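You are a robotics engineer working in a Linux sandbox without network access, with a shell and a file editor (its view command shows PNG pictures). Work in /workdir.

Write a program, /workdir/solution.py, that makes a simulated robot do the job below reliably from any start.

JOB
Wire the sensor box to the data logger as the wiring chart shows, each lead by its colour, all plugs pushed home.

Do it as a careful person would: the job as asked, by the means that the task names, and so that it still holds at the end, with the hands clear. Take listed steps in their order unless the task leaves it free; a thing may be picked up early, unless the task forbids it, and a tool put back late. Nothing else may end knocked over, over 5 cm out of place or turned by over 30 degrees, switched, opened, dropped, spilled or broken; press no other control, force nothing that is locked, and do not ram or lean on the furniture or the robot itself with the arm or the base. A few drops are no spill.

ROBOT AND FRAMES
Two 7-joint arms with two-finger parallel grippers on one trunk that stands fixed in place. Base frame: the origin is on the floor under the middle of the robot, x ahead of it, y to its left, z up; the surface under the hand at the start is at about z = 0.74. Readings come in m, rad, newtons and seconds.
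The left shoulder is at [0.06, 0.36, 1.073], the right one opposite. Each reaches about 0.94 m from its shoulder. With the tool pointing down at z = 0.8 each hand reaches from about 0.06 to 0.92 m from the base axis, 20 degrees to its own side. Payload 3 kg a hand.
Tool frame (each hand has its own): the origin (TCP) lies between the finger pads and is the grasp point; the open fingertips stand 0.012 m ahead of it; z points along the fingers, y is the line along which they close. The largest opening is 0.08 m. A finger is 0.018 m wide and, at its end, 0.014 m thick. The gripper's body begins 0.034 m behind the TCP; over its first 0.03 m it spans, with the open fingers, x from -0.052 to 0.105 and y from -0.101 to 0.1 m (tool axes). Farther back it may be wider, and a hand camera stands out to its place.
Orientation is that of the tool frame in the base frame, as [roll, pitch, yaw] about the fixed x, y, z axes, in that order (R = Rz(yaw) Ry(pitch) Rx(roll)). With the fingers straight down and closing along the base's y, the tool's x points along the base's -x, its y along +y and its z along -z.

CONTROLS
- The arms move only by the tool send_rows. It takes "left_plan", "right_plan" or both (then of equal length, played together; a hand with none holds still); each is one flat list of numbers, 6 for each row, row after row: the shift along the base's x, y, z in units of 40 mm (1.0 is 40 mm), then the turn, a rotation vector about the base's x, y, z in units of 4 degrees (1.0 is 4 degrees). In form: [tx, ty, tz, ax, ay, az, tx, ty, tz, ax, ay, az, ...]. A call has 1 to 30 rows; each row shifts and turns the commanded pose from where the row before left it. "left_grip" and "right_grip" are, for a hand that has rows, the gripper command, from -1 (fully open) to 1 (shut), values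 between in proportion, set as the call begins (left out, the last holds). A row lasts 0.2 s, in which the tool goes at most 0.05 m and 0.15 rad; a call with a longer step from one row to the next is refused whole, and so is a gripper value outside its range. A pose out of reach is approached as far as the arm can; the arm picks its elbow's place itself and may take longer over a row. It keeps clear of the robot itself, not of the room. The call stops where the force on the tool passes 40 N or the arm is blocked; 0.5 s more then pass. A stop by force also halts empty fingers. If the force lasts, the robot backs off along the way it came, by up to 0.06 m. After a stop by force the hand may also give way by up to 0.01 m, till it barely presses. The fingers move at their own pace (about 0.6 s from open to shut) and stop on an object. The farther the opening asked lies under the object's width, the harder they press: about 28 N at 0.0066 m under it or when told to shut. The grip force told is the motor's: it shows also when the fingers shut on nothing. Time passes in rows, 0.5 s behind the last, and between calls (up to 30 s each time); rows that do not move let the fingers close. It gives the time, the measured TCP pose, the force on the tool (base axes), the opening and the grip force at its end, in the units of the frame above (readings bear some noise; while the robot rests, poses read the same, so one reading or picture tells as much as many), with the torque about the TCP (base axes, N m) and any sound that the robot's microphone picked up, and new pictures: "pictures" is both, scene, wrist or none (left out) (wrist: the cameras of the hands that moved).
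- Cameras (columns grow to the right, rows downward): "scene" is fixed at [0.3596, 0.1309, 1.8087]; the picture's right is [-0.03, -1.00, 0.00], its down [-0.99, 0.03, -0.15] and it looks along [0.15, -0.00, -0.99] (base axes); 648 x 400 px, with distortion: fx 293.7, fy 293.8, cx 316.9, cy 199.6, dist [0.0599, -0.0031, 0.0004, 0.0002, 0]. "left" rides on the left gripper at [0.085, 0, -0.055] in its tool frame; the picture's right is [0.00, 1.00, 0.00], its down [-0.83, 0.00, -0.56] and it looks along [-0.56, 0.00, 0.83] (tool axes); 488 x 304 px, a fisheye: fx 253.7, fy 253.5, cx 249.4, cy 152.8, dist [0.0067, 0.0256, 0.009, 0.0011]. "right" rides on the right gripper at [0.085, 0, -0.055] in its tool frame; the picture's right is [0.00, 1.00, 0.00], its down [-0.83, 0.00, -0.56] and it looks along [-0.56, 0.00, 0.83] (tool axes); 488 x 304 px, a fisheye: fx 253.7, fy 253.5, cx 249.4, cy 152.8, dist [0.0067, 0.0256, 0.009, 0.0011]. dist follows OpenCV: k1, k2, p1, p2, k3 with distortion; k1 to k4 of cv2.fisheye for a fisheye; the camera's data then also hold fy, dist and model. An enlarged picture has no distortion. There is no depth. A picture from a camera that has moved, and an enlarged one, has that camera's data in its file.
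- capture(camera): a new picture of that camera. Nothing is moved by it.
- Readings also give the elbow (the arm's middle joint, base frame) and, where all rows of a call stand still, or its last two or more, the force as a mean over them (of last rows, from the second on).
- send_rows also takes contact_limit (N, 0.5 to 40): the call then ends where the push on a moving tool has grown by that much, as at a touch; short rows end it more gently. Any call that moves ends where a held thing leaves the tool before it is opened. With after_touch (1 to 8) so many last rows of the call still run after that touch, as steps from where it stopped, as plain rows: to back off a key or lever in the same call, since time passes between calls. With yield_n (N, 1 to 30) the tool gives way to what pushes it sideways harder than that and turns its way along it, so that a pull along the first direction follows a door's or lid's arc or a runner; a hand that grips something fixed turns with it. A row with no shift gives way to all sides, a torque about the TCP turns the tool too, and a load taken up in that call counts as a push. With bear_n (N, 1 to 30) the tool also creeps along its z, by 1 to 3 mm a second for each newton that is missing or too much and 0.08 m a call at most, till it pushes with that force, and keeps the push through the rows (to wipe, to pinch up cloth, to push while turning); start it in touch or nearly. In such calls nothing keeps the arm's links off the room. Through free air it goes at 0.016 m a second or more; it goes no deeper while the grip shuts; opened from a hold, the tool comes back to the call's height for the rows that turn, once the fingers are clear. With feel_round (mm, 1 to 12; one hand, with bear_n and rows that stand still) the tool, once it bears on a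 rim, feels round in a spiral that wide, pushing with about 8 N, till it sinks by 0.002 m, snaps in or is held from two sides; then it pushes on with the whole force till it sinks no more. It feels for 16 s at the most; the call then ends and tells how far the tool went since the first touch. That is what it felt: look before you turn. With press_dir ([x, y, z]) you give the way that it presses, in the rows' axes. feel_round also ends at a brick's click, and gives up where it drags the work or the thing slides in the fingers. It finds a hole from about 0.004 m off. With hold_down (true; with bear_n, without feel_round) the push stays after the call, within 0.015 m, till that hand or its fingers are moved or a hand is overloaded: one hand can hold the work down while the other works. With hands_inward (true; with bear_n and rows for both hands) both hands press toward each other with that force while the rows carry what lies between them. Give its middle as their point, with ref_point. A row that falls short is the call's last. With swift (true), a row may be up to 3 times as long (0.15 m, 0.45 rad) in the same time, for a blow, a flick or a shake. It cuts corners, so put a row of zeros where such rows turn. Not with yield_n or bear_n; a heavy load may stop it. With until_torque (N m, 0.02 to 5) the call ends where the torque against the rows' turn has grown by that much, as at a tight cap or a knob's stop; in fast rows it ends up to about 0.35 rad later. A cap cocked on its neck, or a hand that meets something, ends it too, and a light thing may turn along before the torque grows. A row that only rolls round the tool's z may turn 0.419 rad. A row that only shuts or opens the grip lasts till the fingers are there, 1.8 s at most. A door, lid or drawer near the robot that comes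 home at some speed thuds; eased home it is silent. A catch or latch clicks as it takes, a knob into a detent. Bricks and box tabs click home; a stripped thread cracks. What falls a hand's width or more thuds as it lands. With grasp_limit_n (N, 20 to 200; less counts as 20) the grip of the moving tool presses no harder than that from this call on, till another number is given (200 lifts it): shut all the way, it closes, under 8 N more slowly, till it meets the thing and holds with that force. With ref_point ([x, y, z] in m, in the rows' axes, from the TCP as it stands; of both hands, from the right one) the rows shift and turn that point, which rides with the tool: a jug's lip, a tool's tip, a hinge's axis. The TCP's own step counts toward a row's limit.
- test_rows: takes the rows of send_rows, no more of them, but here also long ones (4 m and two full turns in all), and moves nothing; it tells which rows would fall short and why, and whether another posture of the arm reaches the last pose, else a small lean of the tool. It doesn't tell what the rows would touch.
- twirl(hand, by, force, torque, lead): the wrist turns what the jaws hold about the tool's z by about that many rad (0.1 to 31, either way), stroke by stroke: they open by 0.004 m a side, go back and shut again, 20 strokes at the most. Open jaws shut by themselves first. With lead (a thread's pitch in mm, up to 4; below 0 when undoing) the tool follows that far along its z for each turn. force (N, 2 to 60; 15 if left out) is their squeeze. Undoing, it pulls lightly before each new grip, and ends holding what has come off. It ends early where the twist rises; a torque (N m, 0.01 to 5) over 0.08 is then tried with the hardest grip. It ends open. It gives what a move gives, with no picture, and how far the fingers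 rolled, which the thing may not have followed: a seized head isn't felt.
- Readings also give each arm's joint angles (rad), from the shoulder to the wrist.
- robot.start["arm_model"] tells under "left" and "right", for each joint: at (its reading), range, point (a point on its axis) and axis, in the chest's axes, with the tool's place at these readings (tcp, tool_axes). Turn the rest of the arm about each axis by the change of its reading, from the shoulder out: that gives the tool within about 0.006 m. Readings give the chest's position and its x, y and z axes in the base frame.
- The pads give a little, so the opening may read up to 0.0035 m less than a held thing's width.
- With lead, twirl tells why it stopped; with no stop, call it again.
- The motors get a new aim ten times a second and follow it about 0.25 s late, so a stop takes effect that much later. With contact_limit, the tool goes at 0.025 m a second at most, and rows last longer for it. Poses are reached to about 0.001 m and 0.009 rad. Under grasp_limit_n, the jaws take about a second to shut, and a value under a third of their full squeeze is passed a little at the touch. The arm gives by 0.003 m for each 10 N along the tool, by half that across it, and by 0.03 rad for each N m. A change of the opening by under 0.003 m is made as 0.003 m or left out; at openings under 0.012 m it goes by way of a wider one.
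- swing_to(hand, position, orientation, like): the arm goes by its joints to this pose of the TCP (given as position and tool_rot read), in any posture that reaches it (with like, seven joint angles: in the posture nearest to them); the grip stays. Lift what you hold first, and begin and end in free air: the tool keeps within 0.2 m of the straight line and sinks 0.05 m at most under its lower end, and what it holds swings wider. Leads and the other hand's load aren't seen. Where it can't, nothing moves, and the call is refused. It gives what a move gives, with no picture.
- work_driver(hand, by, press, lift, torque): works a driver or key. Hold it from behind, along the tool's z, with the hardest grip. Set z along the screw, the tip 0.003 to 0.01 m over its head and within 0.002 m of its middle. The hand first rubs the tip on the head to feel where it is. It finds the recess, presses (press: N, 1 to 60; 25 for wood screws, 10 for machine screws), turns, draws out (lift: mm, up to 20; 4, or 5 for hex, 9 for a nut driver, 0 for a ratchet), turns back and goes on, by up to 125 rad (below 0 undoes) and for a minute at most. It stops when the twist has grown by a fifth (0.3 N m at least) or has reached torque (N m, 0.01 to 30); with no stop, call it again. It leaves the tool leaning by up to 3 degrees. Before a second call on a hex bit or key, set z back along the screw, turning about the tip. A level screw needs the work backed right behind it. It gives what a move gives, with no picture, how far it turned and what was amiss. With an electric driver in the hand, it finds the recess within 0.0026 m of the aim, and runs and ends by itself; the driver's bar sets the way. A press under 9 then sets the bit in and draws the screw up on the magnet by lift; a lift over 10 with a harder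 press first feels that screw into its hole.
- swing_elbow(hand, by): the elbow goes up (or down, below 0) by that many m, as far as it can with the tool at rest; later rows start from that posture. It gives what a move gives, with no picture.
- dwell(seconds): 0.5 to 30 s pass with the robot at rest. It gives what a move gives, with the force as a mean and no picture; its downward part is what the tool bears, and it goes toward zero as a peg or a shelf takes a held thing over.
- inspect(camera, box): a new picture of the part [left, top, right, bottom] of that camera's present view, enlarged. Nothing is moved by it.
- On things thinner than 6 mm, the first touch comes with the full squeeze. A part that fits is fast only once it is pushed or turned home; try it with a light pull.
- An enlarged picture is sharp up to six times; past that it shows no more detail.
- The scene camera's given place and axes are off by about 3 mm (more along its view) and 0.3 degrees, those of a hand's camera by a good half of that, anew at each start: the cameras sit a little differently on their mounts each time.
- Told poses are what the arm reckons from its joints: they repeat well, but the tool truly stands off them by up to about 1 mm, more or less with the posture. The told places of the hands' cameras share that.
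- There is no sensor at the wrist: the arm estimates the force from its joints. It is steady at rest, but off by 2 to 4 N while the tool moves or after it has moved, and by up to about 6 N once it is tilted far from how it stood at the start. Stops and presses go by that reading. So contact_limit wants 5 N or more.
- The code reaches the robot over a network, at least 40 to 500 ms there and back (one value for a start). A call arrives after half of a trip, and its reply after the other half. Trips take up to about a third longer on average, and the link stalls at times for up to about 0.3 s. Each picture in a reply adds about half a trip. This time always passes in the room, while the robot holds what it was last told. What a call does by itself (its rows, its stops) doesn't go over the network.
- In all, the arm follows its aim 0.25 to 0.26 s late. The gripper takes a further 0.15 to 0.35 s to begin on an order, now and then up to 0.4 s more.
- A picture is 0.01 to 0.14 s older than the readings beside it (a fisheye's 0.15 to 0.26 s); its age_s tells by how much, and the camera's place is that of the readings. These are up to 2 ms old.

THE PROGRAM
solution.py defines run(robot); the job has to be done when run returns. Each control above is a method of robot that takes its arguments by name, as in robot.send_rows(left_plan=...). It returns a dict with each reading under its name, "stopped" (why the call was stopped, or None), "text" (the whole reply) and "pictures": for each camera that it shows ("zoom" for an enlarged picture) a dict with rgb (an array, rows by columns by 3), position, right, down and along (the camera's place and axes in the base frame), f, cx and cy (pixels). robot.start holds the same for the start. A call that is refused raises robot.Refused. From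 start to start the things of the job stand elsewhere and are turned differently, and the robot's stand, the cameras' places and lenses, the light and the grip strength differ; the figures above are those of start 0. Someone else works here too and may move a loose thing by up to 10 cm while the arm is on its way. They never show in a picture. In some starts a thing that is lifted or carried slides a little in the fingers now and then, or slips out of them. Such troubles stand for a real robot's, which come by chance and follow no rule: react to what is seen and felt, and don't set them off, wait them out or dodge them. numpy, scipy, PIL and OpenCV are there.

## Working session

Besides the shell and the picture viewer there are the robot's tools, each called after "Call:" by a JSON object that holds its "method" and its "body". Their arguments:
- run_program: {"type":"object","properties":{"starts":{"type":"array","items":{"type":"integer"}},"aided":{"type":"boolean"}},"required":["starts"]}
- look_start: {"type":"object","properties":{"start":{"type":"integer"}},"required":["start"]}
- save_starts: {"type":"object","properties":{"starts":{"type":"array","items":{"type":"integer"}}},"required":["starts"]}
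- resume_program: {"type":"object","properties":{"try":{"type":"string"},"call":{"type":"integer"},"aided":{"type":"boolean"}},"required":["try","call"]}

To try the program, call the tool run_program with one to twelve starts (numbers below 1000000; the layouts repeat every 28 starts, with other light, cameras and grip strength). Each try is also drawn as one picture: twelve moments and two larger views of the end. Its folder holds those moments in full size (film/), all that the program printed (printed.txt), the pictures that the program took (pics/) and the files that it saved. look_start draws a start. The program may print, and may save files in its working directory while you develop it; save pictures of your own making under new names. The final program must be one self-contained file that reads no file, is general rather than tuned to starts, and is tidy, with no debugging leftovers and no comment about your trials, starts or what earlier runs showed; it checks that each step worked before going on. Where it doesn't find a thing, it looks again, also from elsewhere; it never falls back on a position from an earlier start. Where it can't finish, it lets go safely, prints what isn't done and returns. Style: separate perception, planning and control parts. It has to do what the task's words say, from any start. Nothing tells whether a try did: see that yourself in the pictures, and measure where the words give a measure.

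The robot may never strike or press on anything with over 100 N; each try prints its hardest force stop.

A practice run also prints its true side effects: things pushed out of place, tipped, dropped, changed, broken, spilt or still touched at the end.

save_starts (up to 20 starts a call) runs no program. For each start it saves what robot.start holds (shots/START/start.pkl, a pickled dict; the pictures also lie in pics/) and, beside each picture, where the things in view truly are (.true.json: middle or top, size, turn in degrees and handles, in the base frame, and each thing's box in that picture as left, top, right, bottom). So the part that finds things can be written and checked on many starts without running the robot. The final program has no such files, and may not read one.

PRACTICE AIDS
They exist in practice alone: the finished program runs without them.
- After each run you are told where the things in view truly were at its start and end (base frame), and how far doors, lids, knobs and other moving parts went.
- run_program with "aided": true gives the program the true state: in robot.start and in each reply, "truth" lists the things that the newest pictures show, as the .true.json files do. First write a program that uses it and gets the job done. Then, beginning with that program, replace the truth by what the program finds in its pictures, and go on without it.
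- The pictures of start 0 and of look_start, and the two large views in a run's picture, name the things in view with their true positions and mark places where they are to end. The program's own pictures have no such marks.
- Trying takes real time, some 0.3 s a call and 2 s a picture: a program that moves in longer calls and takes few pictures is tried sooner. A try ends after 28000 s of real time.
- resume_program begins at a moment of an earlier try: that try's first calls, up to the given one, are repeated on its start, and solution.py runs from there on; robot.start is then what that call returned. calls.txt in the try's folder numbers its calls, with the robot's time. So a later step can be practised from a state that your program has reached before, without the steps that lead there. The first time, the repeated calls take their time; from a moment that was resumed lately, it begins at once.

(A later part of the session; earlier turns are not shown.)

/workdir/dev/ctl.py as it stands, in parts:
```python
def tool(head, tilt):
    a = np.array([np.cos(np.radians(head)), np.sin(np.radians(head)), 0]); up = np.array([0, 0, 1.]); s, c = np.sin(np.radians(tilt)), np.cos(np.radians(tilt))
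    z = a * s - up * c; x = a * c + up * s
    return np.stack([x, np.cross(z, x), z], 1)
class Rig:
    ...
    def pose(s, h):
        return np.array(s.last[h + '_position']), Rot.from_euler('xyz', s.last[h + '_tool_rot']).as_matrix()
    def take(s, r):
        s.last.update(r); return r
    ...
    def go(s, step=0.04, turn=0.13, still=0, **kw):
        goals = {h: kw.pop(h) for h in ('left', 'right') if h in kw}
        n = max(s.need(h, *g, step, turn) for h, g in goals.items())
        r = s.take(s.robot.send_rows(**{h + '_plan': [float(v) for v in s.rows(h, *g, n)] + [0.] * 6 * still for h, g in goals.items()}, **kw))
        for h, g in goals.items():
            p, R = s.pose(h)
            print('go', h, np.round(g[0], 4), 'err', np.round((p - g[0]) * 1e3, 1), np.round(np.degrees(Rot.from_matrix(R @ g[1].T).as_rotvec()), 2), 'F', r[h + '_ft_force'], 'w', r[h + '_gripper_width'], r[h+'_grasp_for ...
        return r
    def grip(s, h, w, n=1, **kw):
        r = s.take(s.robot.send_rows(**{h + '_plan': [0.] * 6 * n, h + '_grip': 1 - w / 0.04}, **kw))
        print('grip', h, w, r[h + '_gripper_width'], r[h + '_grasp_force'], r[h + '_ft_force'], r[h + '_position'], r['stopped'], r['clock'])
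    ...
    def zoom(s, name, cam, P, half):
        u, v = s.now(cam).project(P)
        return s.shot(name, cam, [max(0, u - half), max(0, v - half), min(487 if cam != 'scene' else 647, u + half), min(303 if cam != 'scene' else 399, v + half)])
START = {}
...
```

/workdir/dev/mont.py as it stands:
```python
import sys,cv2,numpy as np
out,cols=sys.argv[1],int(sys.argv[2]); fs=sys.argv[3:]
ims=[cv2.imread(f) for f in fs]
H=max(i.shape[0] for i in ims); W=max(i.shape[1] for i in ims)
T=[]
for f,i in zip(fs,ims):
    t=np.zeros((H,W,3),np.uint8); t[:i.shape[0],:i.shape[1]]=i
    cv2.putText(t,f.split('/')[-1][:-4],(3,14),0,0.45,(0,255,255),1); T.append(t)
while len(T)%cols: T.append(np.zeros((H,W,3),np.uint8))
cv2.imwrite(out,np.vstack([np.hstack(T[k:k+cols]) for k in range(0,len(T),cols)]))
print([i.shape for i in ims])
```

View /workdir/v/m.png

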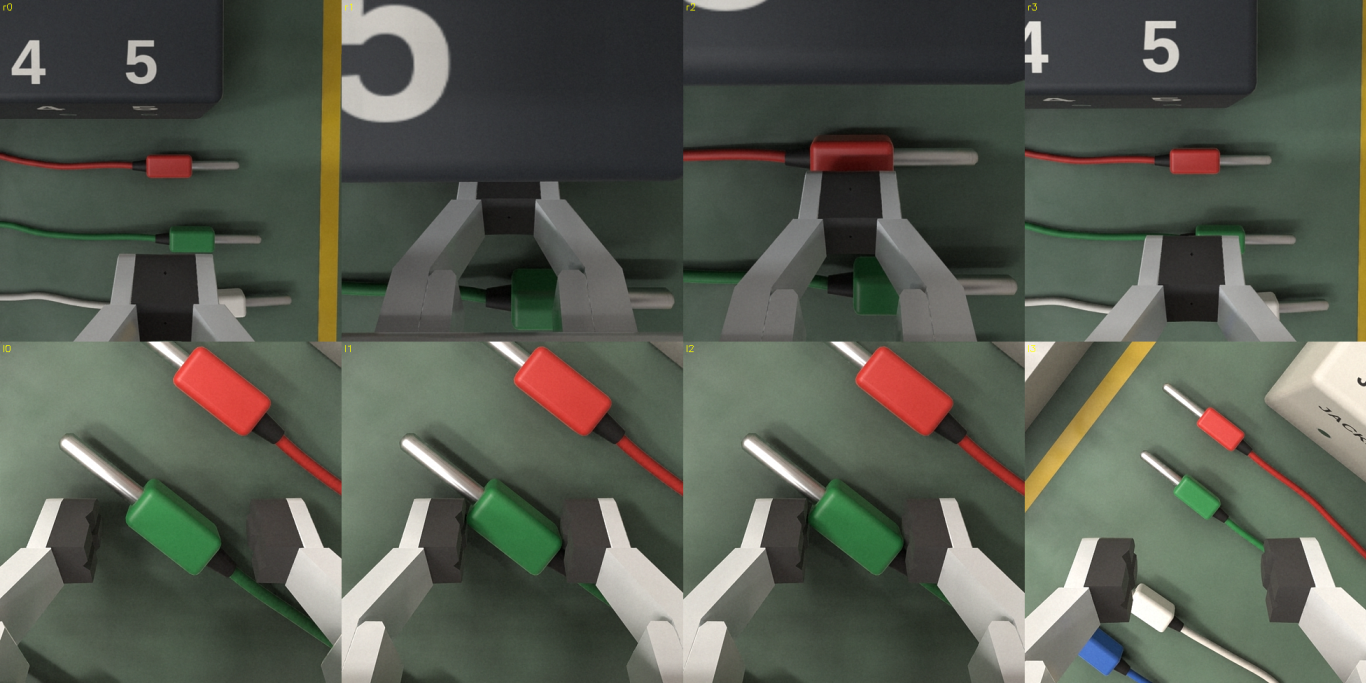

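```bash
cd /workdir; cat > dev/head.py <<'E'
import builtins
LOG = open('log.txt', 'w')
def print(*a): builtins.print(*a, file=LOG, flush=True)
def hd(a): return np.array([np.cos(np.radians(a)), np.sin(np.radians(a)), 0])
def resume(robot):
    g = Rig(robot)
    g.take(robot.dwell(seconds=0.5))
    for c in ('left', 'right'):
        START[c] = robot.capture(camera=c)['pictures'][c]; START[c + '_pose'] = g.pose(c)
    return g
E
cat > dev/show.sh <<'E'
#!/bin/bash
# show.sh cols scale files...
c=$1; s=$2; shift; shift
python3 dev/mont.py v/m.png $c "$@" >/dev/null; python3 -c "
import cv2; i=cv2.imread('v/m.png'); cv2.imwrite('v/m.png',cv2.resize(i,None,fx=$s,fy=$s,interpolation=cv2.INTER_AREA))"
E
chmod +x dev/show.sh; cat dev/base.py dev/ctl.py dev/head.py > solution.py; cat >> solution.py <<'E'
def run(robot):
    g = resume(robot)
    T = 32
    B = np.array([0.513, 0.3895, 0.757]) - hd(38) * 0.0025
    C = np.array([0.555, -0.0925, 0.769])
    g.go(left=(B, tool(38, T)), step=0.02)
    g.grip('left', 0)
    g.go(left=(B + [0, 0, 0.02], tool(38, T)))
    B2 = B + [0.0, -0.09, 0.02]
    g.go(left=(B2, tool(-22, T)))
    g.zoom('l0', 'left', B2, 150)
    g.go(left=(B2 - [0, 0, 0.02], tool(-22, T)), step=0.01)
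    g.grip('left', 0.05)
    g.zoom('l1', 'left', B2, 150)
    g.go(left=(B2 + [-0.04, 0, 0.15], tool(0, T)))
    g.zoom('l2', 'left', B2, 150)
    g.go(right=(C + [0, 0, 0.003], tool(0, T)))
    r = g.take(robot.send_rows(right_plan=[0.] * 6 * 8, bear_n=6, press_dir=[0, 0, -1])); print(r['text'])
    r = g.take(robot.send_rows(right_plan=[-0.075, 0, 0, 0, 0, 0] * 8, bear_n=6, press_dir=[0, 0, -1])); print(r['text'])
    p, R = g.pose('right')
    g.zoom('r0', 'right', p, 110)
    g.go(right=(p + [-0.0, 0, 0.08], R))
    g.zoom('r1', 'right', C, 110)
E
```

```text
(no output)
```

Call:
{"method": "resume_program", "body": {"try": "runs/009_start17", "call": 20}}

```text
start 17: the program ran to its end; ended at 46 s after 19 calls; force stops 0; side effects: none; picture: runs/010_start17/film.png
truly, at the start (base frame, m): red lead middle [0.555, 0.155, 0.743]; red plug middle [0.555, 0.414, 0.747], turned -93.0 degrees; red plug middle [0.555, -0.103, 0.747], turned -86.0 degrees; yellow lead middle [0.33, 0.146, 0.743]; yellow plug middle [0.334, 0.405, 0.747], turned -92.0 degrees; yellow plug middle [0.326, -0.112, 0.747], turned -87.0 degrees; white lead middle [0.454, 0.121, 0.743]; white plug middle [0.44, 0.379, 0.747], turned -67.0 degrees; white plug middle [0.468, -0.137, 0.747], turned -84.0 degrees; green lead middle [0.511, 0.141, 0.743]; green plug middle [0.513, 0.4, 0.747], turned -77.0 degrees; green plug middle [0.509, -0.117, 0.747], turned -83.0 degrees; blue lead middle [0.397, 0.131, 0.743]; blue plug middle [0.399, 0.389, 0.747], turned -83.0 degrees; blue plug middle [0.394, -0.128, 0.747], turned -85.0 degrees; coil condenser middle [0.55, 0.522, 0.819], turned 180.0 degrees
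truly, at the end (base frame, m): red lead middle [0.555, 0.155, 0.743]; red plug middle [0.555, 0.414, 0.747], turned -93.0 degrees; red plug middle [0.556, -0.103, 0.747], turned -86.0 degrees; yellow lead middle [0.33, 0.146, 0.743]; yellow plug middle [0.334, 0.405, 0.747], turned -92.0 degrees; white lead middle [0.452, 0.121, 0.743]; white plug middle [0.44, 0.379, 0.747], turned -7.0 degrees; white plug middle [0.468, -0.137, 0.747], turned -48.0 degrees; green lead middle [0.475, 0.114, 0.744]; green plug middle [0.522, 0.302, 0.747], turned -132.0 degrees; green plug middle [0.508, -0.119, 0.747], turned -62.0 degrees; blue lead middle [0.397, 0.131, 0.743]; blue plug middle [0.399, 0.389, 0.747], turned -83.0 degrees; long roller middle [0.469, -0.227, 0.758], turned -90.0 degrees; thrust ring middle [0.53, -0.235, 0.744], turned -90.0 degrees; long roller middle [0.409, -0.239, 0.758], turned -90.0 degrees
```

```bash
cd /workdir; d=$(ls -d runs/*_start17 | tail -1); grep -v "^left_\|^chest\|elbow\|joint" $d/log.txt | cut -c1-300; dev/show.sh 3 .8 $d/{l0,l1,l2,r0,r1}.png
```

```text
go left [0.511 0.388 0.757] err [0.5 0.3 0.3] [ 0.18 -0.11 -0.08] F [1.0, -0.4, 0.0] w 0.0395 0.1 q [-0.06  0.45 -0.02  2.41 -2.16  0.35 -0.44] None 27.8 
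grip left 0 0.0295 23.3 [1.1, -0.2, -0.2] [0.5114, 0.3882, 0.7572] None 29.1
go left [0.511 0.388 0.777] err [ 0.4  0.1 -0.3] [ 0.19  0.04 -0.02] F [1.3, -1.0, 0.1] w 0.0295 24.0 q [-0.05  0.39 -0.04  2.44 -2.1   0.33 -0.51] None 30.0 
go left [0.511 0.298 0.777] err [0.4 0.1 0.3] [-0.09  0.25  0.52] F [1.4, 1.1, 0.0] w 0.0295 24.3 q [-0.73  0.59  0.67  2.34 -2.84  0.16 -0.91] None 32.5 
go left [0.511 0.298 0.757] err [-0.3  0.   0.1] [ 0.13 -0.15 -0.52] F [1.5, 1.1, 2.4] w 0.0295 24.3 q [-0.78  0.68  0.69  2.34 -2.83  0.22 -1.02] None 34.1 
grip left 0.05 0.0495 0.0 [2.2, 0.4, -0.3] [0.5108, 0.2979, 0.7571] None 35.9
go left [0.471 0.298 0.927] err [-0.7  0.4 -0.8] [-0.03 -0.03  0.21] F [2.9, 0.6, -1.1] w 0.0495 0.1 q [-0.93 -0.12  0.92  2.57 -2.38 -0.12 -0.71] None 37.9 
go right [ 0.555  -0.0925  0.772 ] err [-0.8  0.3 -0.3] [0.42 0.2  0.37] F [0.6, -0.1, -0.1] w 0.0 19.0 q [ 0.41  0.58  0.02  2.13 -1.92  0.24 -0.84] None 39.5 
clock: 41.8
right_position: [0.5542, -0.0925, 0.7684]
right_tool_rot: [-3.137, -0.556, 0.002]
right_ft_force: [0.2, -1.3, 7.6]
right_mean force: [0.6, -0.93, 4.98]
right_wrist_torque: [0.09, 0.18, -0.18]
right_gripper_width: 0.0
right_grasp_force: 18.9
clock: 44.1
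right_position: [0.5302, -0.0925, 0.7585]
right_tool_rot: [-3.136, -0.56, 0.002]
right_ft_force: [2.2, -0.8, -1.0]
right_wrist_torque: [0.24, 0.09, 0.03]
right_gripper_width: 0.0
right_grasp_force: 19.2
go right [ 0.5302 -0.0925  0.8385] err [ 0.3 -0.6  0.4] [-0.05  0.17 -0.03] F [2.9, -1.1, -1.4] w 0.0 19.4 q [ 0.44  0.36  0.01  2.3  -1.71  0.23 -1.05] None 45.5 
```

View /workdir/v/m.png

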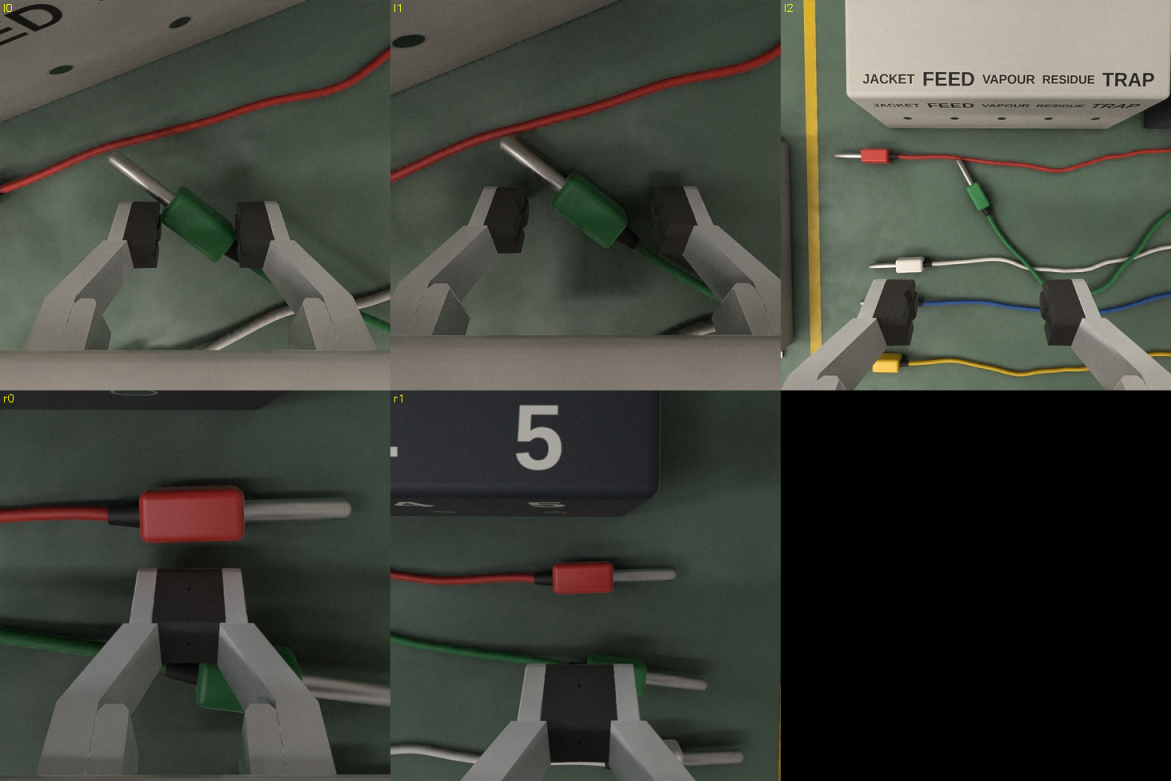

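```bash
cd /workdir; cat dev/base.py dev/ctl.py dev/head.py > solution.py; cat >> solution.py <<'E'
def run(robot):
    g = resume(robot)
    T = 32
    for h, C, x0, sg, off in (('left', np.array([0.555, 0.4035, 0.74]), -0.008, 1, 0.0), ('right', np.array([0.555, -0.0925, 0.74]), -0.008, -1, 0.0015)):
        P = C + [x0 + 0.00127, 0, 0.01495]
        g.go(**{h: (P + [-0.02, 0, 0.08], tool(0, T)), h + '_grip': 1 - .036 / .04})
        g.go(**{h: (P + [0, 0, 0.013], tool(0, T))}, step=0.02)
        g.go(**{h: (P + [0, 0, 0.002], tool(0, T))}, contact_limit=5, step=0.002)
        p, R = g.pose(h); print('h', p[2] - P[2])
        g.go(**{h: (p + [0, 0, 0.0008 + off], tool(0, T))})
        g.grip(h, 0)
        g.go(**{h: (p + [0, 0, 0.015], tool(0, T))}, step=0.01)
        g.go(**{h: (p + [-0.03, 0, 0.015], tool(0, T))}, step=0.01)
        g.zoom(h + '0', h, g.pose(h)[0], 110)
        g.go(**{h: (p + [-0.075, -sg * 0.06, 0.015], tool(-sg * 45, T))}, step=0.02)
        g.zoom(h + '1', h, g.pose(h)[0], 110)
        g.go(**{h: (p + [-0.075, -sg * 0.06, 0.002], tool(-sg * 45, T))}, step=0.005)
        g.grip(h, 0.036)
        g.go(**{h: (p + [-0.075, -sg * 0.06, 0.1], tool(-sg * 45, T))}, step=0.03)
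        g.go(**{h: (p + [-0.13, -sg * 0.06, 0.15], tool(0, T))}, step=0.03)
        g.zoom(h + '2', h, p + [-0.075, -sg * 0.06, 0], 150)
E
```

```text
(no output)
```

Call:
{"method": "resume_program", "body": {"try": "runs/009_start17", "call": 2}}

```text
start 17: the program ran to its end; ended at 46 s after 33 calls; force stops 0; side effects: none; picture: runs/011_start17/film.png
truly, at the start (base frame, m): red lead middle [0.555, 0.155, 0.743]; red plug middle [0.555, 0.414, 0.747], turned -93.0 degrees; red plug middle [0.555, -0.103, 0.747], turned -86.0 degrees; yellow lead middle [0.33, 0.146, 0.743]; yellow plug middle [0.334, 0.405, 0.747], turned -92.0 degrees; yellow plug middle [0.326, -0.112, 0.747], turned -87.0 degrees; white lead middle [0.454, 0.121, 0.743]; white plug middle [0.44, 0.379, 0.747], turned -67.0 degrees; white plug middle [0.468, -0.137, 0.747], turned -84.0 degrees; green lead middle [0.511, 0.141, 0.743]; green plug middle [0.513, 0.4, 0.747], turned -77.0 degrees; green plug middle [0.509, -0.117, 0.747], turned -83.0 degrees; blue lead middle [0.397, 0.131, 0.743]; blue plug middle [0.399, 0.389, 0.747], turned -83.0 degrees; blue plug middle [0.394, -0.128, 0.747], turned -85.0 degrees; coil condenser middle [0.55, 0.522, 0.819], turned 180.0 degrees
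truly, at the end (base frame, m): red lead middle [0.49, 0.193, 0.745]; red plug middle [0.463, 0.437, 0.747], turned -65.0 degrees; red plug middle [0.485, -0.038, 0.748], turned -160.0 degrees; yellow lead middle [0.33, 0.146, 0.743]; yellow plug middle [0.334, 0.405, 0.747], turned -92.0 degrees; white lead middle [0.449, 0.124, 0.743]; white plug middle [0.44, 0.381, 0.747], turned -82.0 degrees; white plug middle [0.468, -0.133, 0.747], turned -90.0 degrees; green lead middle [0.509, 0.142, 0.743]; green plug middle [0.513, 0.4, 0.747], turned -79.0 degrees; green plug middle [0.506, -0.117, 0.747], turned 96.0 degrees; blue lead middle [0.397, 0.131, 0.743]; blue plug middle [0.399, 0.389, 0.747], turned -83.0 degrees; blue plug middle [0.394, -0.128, 0.747], turned -85.0 degrees; dropping funnel middle [0.43, 0.519, 0.808], turned 179.0 degrees; funnel stopper middle [0.37, 0.519, 0.779], turned -90.0 degrees
```

```bash
cd /workdir; d=$(ls -d runs/*_start17 | tail -1); cut -c1-190 $d/log.txt; dev/show.sh 3 .8 $d/{left,right}{0,1,2}.png
```

```text
go left [0.5283 0.4035 0.835 ] err [-0.2  0.1  0.3] [ 0.08 -0.09 -0.07] F [1.5, 0.1, -0.1] w 0.036 0.0 q [-0.67  0.35  0.48  2.34 -2.83  0.05 -0.58] None 10.2 
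go left [0.5483 0.4035 0.768 ] err [-0.6 -0.7  0.5] [-0.03 -0.09 -0.02] F [2.2, -0.7, 0.8] w 0.036 0.0 q [-0.8   0.61  0.56  2.26 -2.68  0.21 -0.89] None 11.8 
go left [0.5483 0.4035 0.757 ] err [0.4 0.4 4.7] [-0.08 -0.09  0.07] F [2.7, -0.1, -0.1] w 0.036 0.0 q [-0.84  0.64  0.58  2.26 -2.66  0.23 -0.94] stopped in row 6 (left hand): the force on 
h 0.006650000000000045
go left [0.5487 0.4039 0.7624] err [ 0.   0.1 -0.1] [-0.08 -0.09  0.07] F [2.8, 0.1, -1.4] w 0.036 0.0 q [-0.84  0.64  0.58  2.26 -2.66  0.23 -0.94] None 14.6 
grip left 0 0.027 24.1 [2.7, 0.1, -1.3] [0.5487, 0.404, 0.7624] None 15.9
go left [0.5487 0.4039 0.7766] err [ 0.  -0.2 -0.6] [-0.08 -0.09  0.07] F [1.4, 1.2, -1.9] w 0.027 23.8 q [-0.84  0.6   0.59  2.28 -2.64  0.2  -0.94] None 17.0 
go left [0.5187 0.4039 0.7766] err [ 0.6 -0.1  0.7] [-0.17  0.32 -0.51] F [3.2, 1.3, -2.1] w 0.027 23.9 q [-0.96  0.58  0.67  2.37 -2.67  0.24 -0.96] None 18.5 
go left [0.4737 0.3439 0.7766] err [11.5 15.9  0.9] [ 0.38 -0.58 11.38] F [2.6, 0.7, -0.2] w 0.027 23.5 q [-1.15  0.74  0.82  2.36 -2.82  0.05 -1.46] stopped in row 6 (left hand): the arm wa
go left [0.4737 0.3439 0.7636] err [11.7 15.6 14.2] [ 0.6  -0.76 10.82] F [2.7, -0.1, -0.6] w 0.027 24.0 q [-1.14  0.74  0.82  2.36 -2.83  0.04 -1.46] stopped in row 2 (left hand): the arm w
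grip left 0.036 0.036 0.0 [2.7, -0.1, -0.6] [0.4857, 0.3595, 0.7776] None 23.7
go left [0.4737 0.3439 0.8616] err [-0.8 -0.4 -0.7] [-0.18  0.06  0.31] F [2.1, 0.5, -1.6] w 0.036 0.0 q [-1.22  0.52  0.91  2.4  -2.58 -0.22 -1.73] None 25.0 ['the left forearm leant on som
go left [0.4187 0.3439 0.9116] err [0.7 0.7 0.6] [-0.08  0.26 -0.33] F [0.7, 1.1, -2.2] w 0.036 0.0 q [-2.37  0.37  2.09  2.87 -2.04  0.16 -1.49] None 26.9 ['stops so far: 2']
go right [ 0.5283 -0.0925  0.835 ] err [ 0.   0.  -0.1] [-0.17  0.09 -0.22] F [2.0, -1.0, -0.1] w 0.036 0.1 q [ 0.44  0.37  0.01  2.3  -1.7   0.24 -1.04] None 28.6 ['stops so far: 2']
go right [ 0.5483 -0.0925  0.768 ] err [0.  0.5 0.9] [-0.08  0.03  0.24] F [1.4, -2.2, -1.2] w 0.036 0.1 q [ 0.42  0.58  0.03  2.14 -1.94  0.26 -0.83] None 30.1 ['stops so far: 2']
go right [ 0.5483 -0.0925  0.757 ] err [-0.6 -0.1  3.4] [-0.17  0.09  0.18] F [1.3, -0.6, -0.5] w 0.036 0.4 q [ 0.41  0.6   0.03  2.13 -1.96  0.26 -0.8 ] stopped in row 6 (right hand): the f
h 0.005449999999999955
go right [ 0.5477 -0.0926  0.7627] err [ 0.  -0.3 -0.4] [ 0.51 -0.26 -0.25] F [2.0, -1.3, -1.4] w 0.036 0.2 q [ 0.41  0.6   0.04  2.13 -1.98  0.26 -0.77] None 33.0 ['stops so far: 2']
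grip right 0 0.0267 24.1 [2.1, -1.4, -1.2] [0.5479, -0.093, 0.7624] None 34.3
go right [ 0.5477 -0.0926  0.7754] err [0.  0.8 0.1] [-0.17  0.09  0.18] F [0.5, 0.3, -2.1] w 0.0267 23.7 q [ 0.42  0.56  0.02  2.15 -1.91  0.25 -0.86] None 35.4 ['stops so far: 2']
go right [ 0.5177 -0.0926  0.7754] err [ 0.4 -0.8 -0.1] [-0.17  0.09  0.18] F [1.7, -0.5, -1.0] w 0.0267 24.1 q [ 0.43  0.52  0.04  2.23 -1.97  0.28 -0.76] None 36.9 ['stops so far: 2']
go right [ 0.4727 -0.0326  0.7754] err [0.2 0.6 0.7] [ 0.18  0.06 -0.2 ] F [3.0, -1.4, -0.8] w 0.0267 24.0 q [ 0.13  0.62  0.42  2.12 -2.69  0.1  -0.83] None 39.3 ['stops so far: 2']
go right [ 0.4727 -0.0326  0.7624] err [-0.2 -0.9 -0.3] [0.07 0.03 0.03] F [3.0, -2.2, 3.3] w 0.0267 23.7 q [ 0.06  0.67  0.47  2.13 -2.65  0.14 -0.93] None 40.9 ['stops so far: 2']
grip right 0.036 0.0357 0.1 [0.7, -0.5, 1.5] [0.472, -0.0324, 0.7615] None 42.2
go right [ 0.4727 -0.0326  0.8604] err [ 0.3 -1.3  0.6] [ 0.06  0.18 -0.03] F [2.9, -0.5, -0.8] w 0.0357 0.0 q [ 0.14  0.4   0.37  2.19 -2.4  -0.06 -1.07] None 43.8 ['stops so far: 2']
go right [ 0.4177 -0.0326  0.9104] err [-0.7  1.1 -0.2] [-0.42  0.2  -0.26] F [2.5, -0.5, -0.8] w 0.0357 0.1 q [ 0.54  0.04  0.2   2.55 -1.26  0.4  -1.25] None 45.9 ['stops so far: 2']
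```

View /workdir/v/m.png

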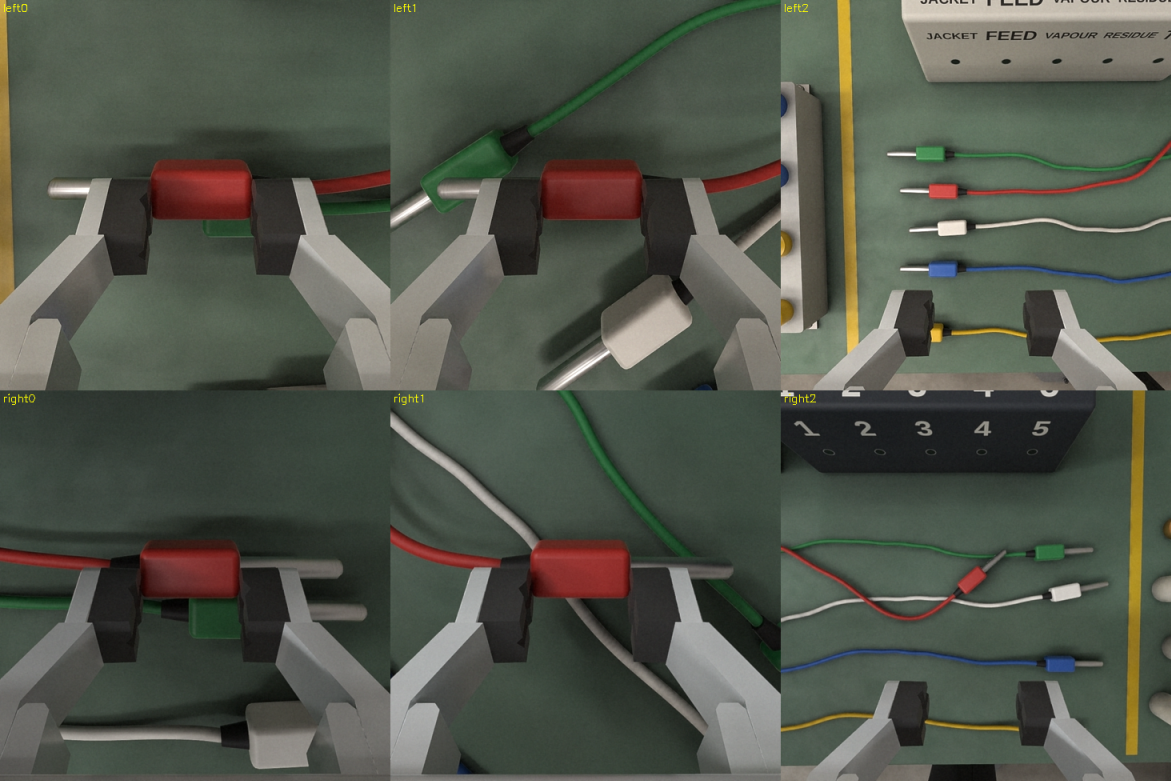

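```bash
cd /workdir; ls; ls dev runs; cat dev/base.py dev/ctl.py dev/head.py; cat dev/show.sh; cat dev/mosaic.py
```

```text
dev
pics
runs
sheet.py
shots
solution.py
start0
v
dev:
base.py
ctl.py
head.py
m1.py
mont.py
mosaic.py
ortho.py
show.sh

runs:
002_start1
004_start0
005_start0
006_start0
007_start0
007_start1
007_start10
007_start11
007_start2
007_start3
007_start4
007_start5
007_start6
007_start7
007_start8
007_start9
008_start12
008_start13
008_start15
008_start17
008_start18
008_start20
008_start21
008_start22
008_start23
008_start25
008_start26
008_start27
009_start17
010_start17
011_start17
import numpy as np, cv2, pickle
from scipy.spatial.transform import Rotation as Rot

class Camera:
    def __init__(s, p):
        s.rgb = p.get('rgb')
        s.pos = np.array(p['position'], float)
        M = np.array([p['right'], p['down'], p['along']], float)
        u, _, vt = np.linalg.svd(M); s.R = u @ vt
        s.fx = p['f']; s.fy = p.get('fy') or p['f']; s.cx = p['cx']; s.cy = p['cy']
        s.model = p.get('model'); d = p.get('dist'); s.dist = None if d is None else np.array(d, float)
    def project(s, P):
        P = np.asarray(P, float); q = (P - s.pos) @ s.R.T
        x, y, z = q[..., 0], q[..., 1], q[..., 2]
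        if s.model == 'fisheye':
            r = np.hypot(x, y) + 1e-12; t = np.arctan2(r, z); k = s.dist; t2 = t * t
            td = t * (1 + t2 * (k[0] + t2 * (k[1] + t2 * (k[2] + t2 * k[3]))))
            a, b = x / r * td, y / r * td
        else:
            z = np.maximum(z, 1e-6); a, b = x / z, y / z
            if s.dist is not None and len(s.dist):
                k1, k2, p1, p2, k3 = s.dist; r2 = np.minimum(a * a + b * b, 4); g = 1 + r2 * (k1 + r2 * (k2 + r2 * k3))
                a, b = a * g + 2 * p1 * a * b + p2 * (r2 + 2 * a * a), b * g + p1 * (r2 + 2 * b * b) + 2 * p2 * a * b
        return np.stack([a * s.fx + s.cx, b * s.fy + s.cy], -1)
    def ray(s, uv):
        uv = np.asarray(uv, float); a = (uv[..., 0] - s.cx) / s.fx; b = (uv[..., 1] - s.cy) / s.fy
        if s.model == 'fisheye':
            td = np.hypot(a, b) + 1e-12; t = td.copy(); k = s.dist
            for _ in range(12):
                t2 = t * t; t = td / (1 + t2 * (k[0] + t2 * (k[1] + t2 * (k[2] + t2 * k[3]))))
            d = np.stack([a / td * np.sin(t), b / td * np.sin(t), np.cos(t)], -1)
        else:
            if s.dist is not None and len(s.dist):
                k1, k2, p1, p2, k3 = s.dist; a0, b0 = a, b
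                for _ in range(12):
                    r2 = a * a + b * b; g = 1 + r2 * (k1 + r2 * (k2 + r2 * k3))
                    a, b = (a0 - 2 * p1 * a * b - p2 * (r2 + 2 * a * a)) / g, (b0 - p1 * (r2 + 2 * b * b) - 2 * p2 * a * b) / g
            d = np.stack([a, b, np.ones_like(a)], -1); d /= np.linalg.norm(d, axis=-1, keepdims=True)
        return d @ s.R
    def hit(s, uv, z, axis=2):
        d = s.ray(uv); return s.pos + d * ((z - s.pos[axis]) / d[..., axis])[..., None]
    def warp(s, origin, eu, ev, nu, nv):
        U, V = np.meshgrid(np.arange(nu), np.arange(nv))
        P = np.asarray(origin) + U[..., None] * np.asarray(eu) + V[..., None] * np.asarray(ev)
        m = s.project(P).astype(np.float32)
        return cv2.remap(s.rgb, m[..., 0], m[..., 1], cv2.INTER_CUBIC)

def tool(head, tilt):
    a = np.array([np.cos(np.radians(head)), np.sin(np.radians(head)), 0]); up = np.array([0, 0, 1.]); s, c = np.sin(np.radians(tilt)), np.cos(np.radians(tilt))
    z = a * s - up * c; x = a * c + up * s
    return np.stack([x, np.cross(z, x), z], 1)
class Rig:
    def __init__(s, robot):
        s.robot = robot; s.last = dict(robot.start); s.n = 0; s.log = []
    def pose(s, h):
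        return np.array(s.last[h + '_position']), Rot.from_euler('xyz', s.last[h + '_tool_rot']).as_matrix()
    def take(s, r):
        s.last.update(r); return r
    def rows(s, h, p, R, n):
        p0, R0 = s.pose(h); d = np.asarray(p) - p0; w = Rot.from_matrix(R @ R0.T).as_rotvec()
        return list(np.tile(np.r_[d / 0.04, np.degrees(w) / 4] / n, n))
    def need(s, h, p, R, step, turn):
        p0, R0 = s.pose(h)
        return max(1, int(np.ceil(np.linalg.norm(np.asarray(p) - p0) / step)), int(np.ceil(Rot.from_matrix(R @ R0.T).magnitude() / turn)))
    def go(s, step=0.04, turn=0.13, still=0, **kw):
        goals = {h: kw.pop(h) for h in ('left', 'right') if h in kw}
        n = max(s.need(h, *g, step, turn) for h, g in goals.items())
        r = s.take(s.robot.send_rows(**{h + '_plan': [float(v) for v in s.rows(h, *g, n)] + [0.] * 6 * still for h, g in goals.items()}, **kw))
        for h, g in goals.items():
            p, R = s.pose(h)
            print('go', h, np.round(g[0], 4), 'err', np.round((p - g[0]) * 1e3, 1), np.round(np.degrees(Rot.from_matrix(R @ g[1].T).as_rotvec()), 2), 'F', r[h + '_ft_force'], 'w', r[h + '_gripper_width'], r[h+'_grasp_force'], 'q', np.round(r[h + '_joint angles'],2), r['stopped'], r['clock'], [l for l in r['text'].split('\n') if not l.startswith(('left', 'right', 'chest', 'clock'))] or '')
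        return r
    def grip(s, h, w, n=1, **kw):
        r = s.take(s.robot.send_rows(**{h + '_plan': [0.] * 6 * n, h + '_grip': 1 - w / 0.04}, **kw))
        print('grip', h, w, r[h + '_gripper_width'], r[h + '_grasp_force'], r[h + '_ft_force'], r[h + '_position'], r['stopped'], r['clock'])
    def shot(s, name, cam, box=None):
        r = s.robot.capture(camera=cam) if box is None else s.robot.inspect(camera=cam, box=[int(b) for b in box])
        p = r['pictures'][cam if box is None else 'zoom']
        pickle.dump((p, {k: v for k, v in s.last.items() if k not in ('pictures',)}), open(f'{name}.pkl', 'wb'))
        cv2.imwrite(f'{name}.png', p['rgb'][:, :, ::-1])
        return Camera(p)
    def now(s, cam):
        c = Camera(START[cam])
        if cam == 'scene': return c
        p0, R0 = START[cam + '_pose']; p, R = s.pose(cam); D = R @ R0.T
        c.pos = p + D @ (c.pos - p0); c.R = c.R @ D.T
        return c
    def zoom(s, name, cam, P, half):
        u, v = s.now(cam).project(P)
        return s.shot(name, cam, [max(0, u - half), max(0, v - half), min(487 if cam != 'scene' else 647, u + half), min(303 if cam != 'scene' else 399, v + half)])
START = {}
def setup(robot):
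    g = Rig(robot)
    st = robot.start
    for c in ('left', 'right', 'scene'):
        START[c] = st['pictures'][c] if c in st.get('pictures', {}) else robot.capture(camera=c)['pictures'][c]
    for c in ('left', 'right'): START[c + '_pose'] = g.pose(c)
    return g
import builtins
LOG = open('log.txt', 'w')
def print(*a): builtins.print(*a, file=LOG, flush=True)
def hd(a): return np.array([np.cos(np.radians(a)), np.sin(np.radians(a)), 0])
def resume(robot):
    g = Rig(robot)
    g.take(robot.dwell(seconds=0.5))
    for c in ('left', 'right'):
        START[c] = robot.capture(camera=c)['pictures'][c]; START[c + '_pose'] = g.pose(c)
    return g
#!/bin/bash
# show.sh cols scale files...
c=$1; s=$2; shift; shift
python3 dev/mont.py v/m.png $c "$@" >/dev/null; python3 -c "
import cv2; i=cv2.imread('v/m.png'); cv2.imwrite('v/m.png',cv2.resize(i,None,fx=$s,fy=$s,interpolation=cv2.INTER_AREA))"
import sys,glob; sys.path.insert(0,'dev')
from base import *
FACE={0:(.585,.0885),1:(.735,.0885),2:(.685,-.0615),3:(.685,.0885),4:(.635,.0885),5:(.685,.0885),6:(.585,-.0115),7:(.635,-.0115),8:(.635,.0885),9:(.585,-.0115),10:(.535,-.0615),11:(.635,-.0115),12:(.635,.0885),13:(.685,.0385),14:(.635,-.0115),15:(.535,-.0615),16:(.535,.0385),17:(.585,.1385),18:(.585,.0885),19:(.635,.0885),20:(.635,.0885),21:(.685,.0885),22:(.735,-.0115),23:(.685,.1385),24:(.685,-.0115),25:(.735,-.0115),26:(.685,.0385),27:(.685,-.0115)}
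if __name__=='__main__':
  ims=[]
  for i in [1,3,6,7,10,12,15,17,18,20,21,22,25,26,27,11]:
    d=(glob.glob(f'runs/007_start{i}')+glob.glob(f'runs/008_start{i}'))[0]
    fx,cy=FACE[i]; r=.00125
    o=np.array([fx+0.05,cy+.42,0.745]); W,H=672,288
    a,b=[Camera(pickle.load(open(f'{d}/b_{h}.pkl','rb'))[0]).warp(o,[0,-r,0],[-r,0,0],W,H) for h in ('left','right')]
    k=int((o[1]-0.03)/r); im=np.hstack([a[:,:k],b[:,k:]])[:,:,::-1].copy()
    cv2.line(im,(0,40),(W,40),(255,255,0),1)
    for y in (.254,-.254): cv2.circle(im,(int((.42-y)/r),40),3,(0,0,255),-1)
    cv2.putText(im,str(i),(5,25),0,0.9,(0,255,255),2); ims.append(im)
  for k in (0,8): cv2.imwrite(f'v/mos{k}.png',np.vstack([np.hstack(ims[j:j+2]) for j in range(k,k+8,2)]))
```

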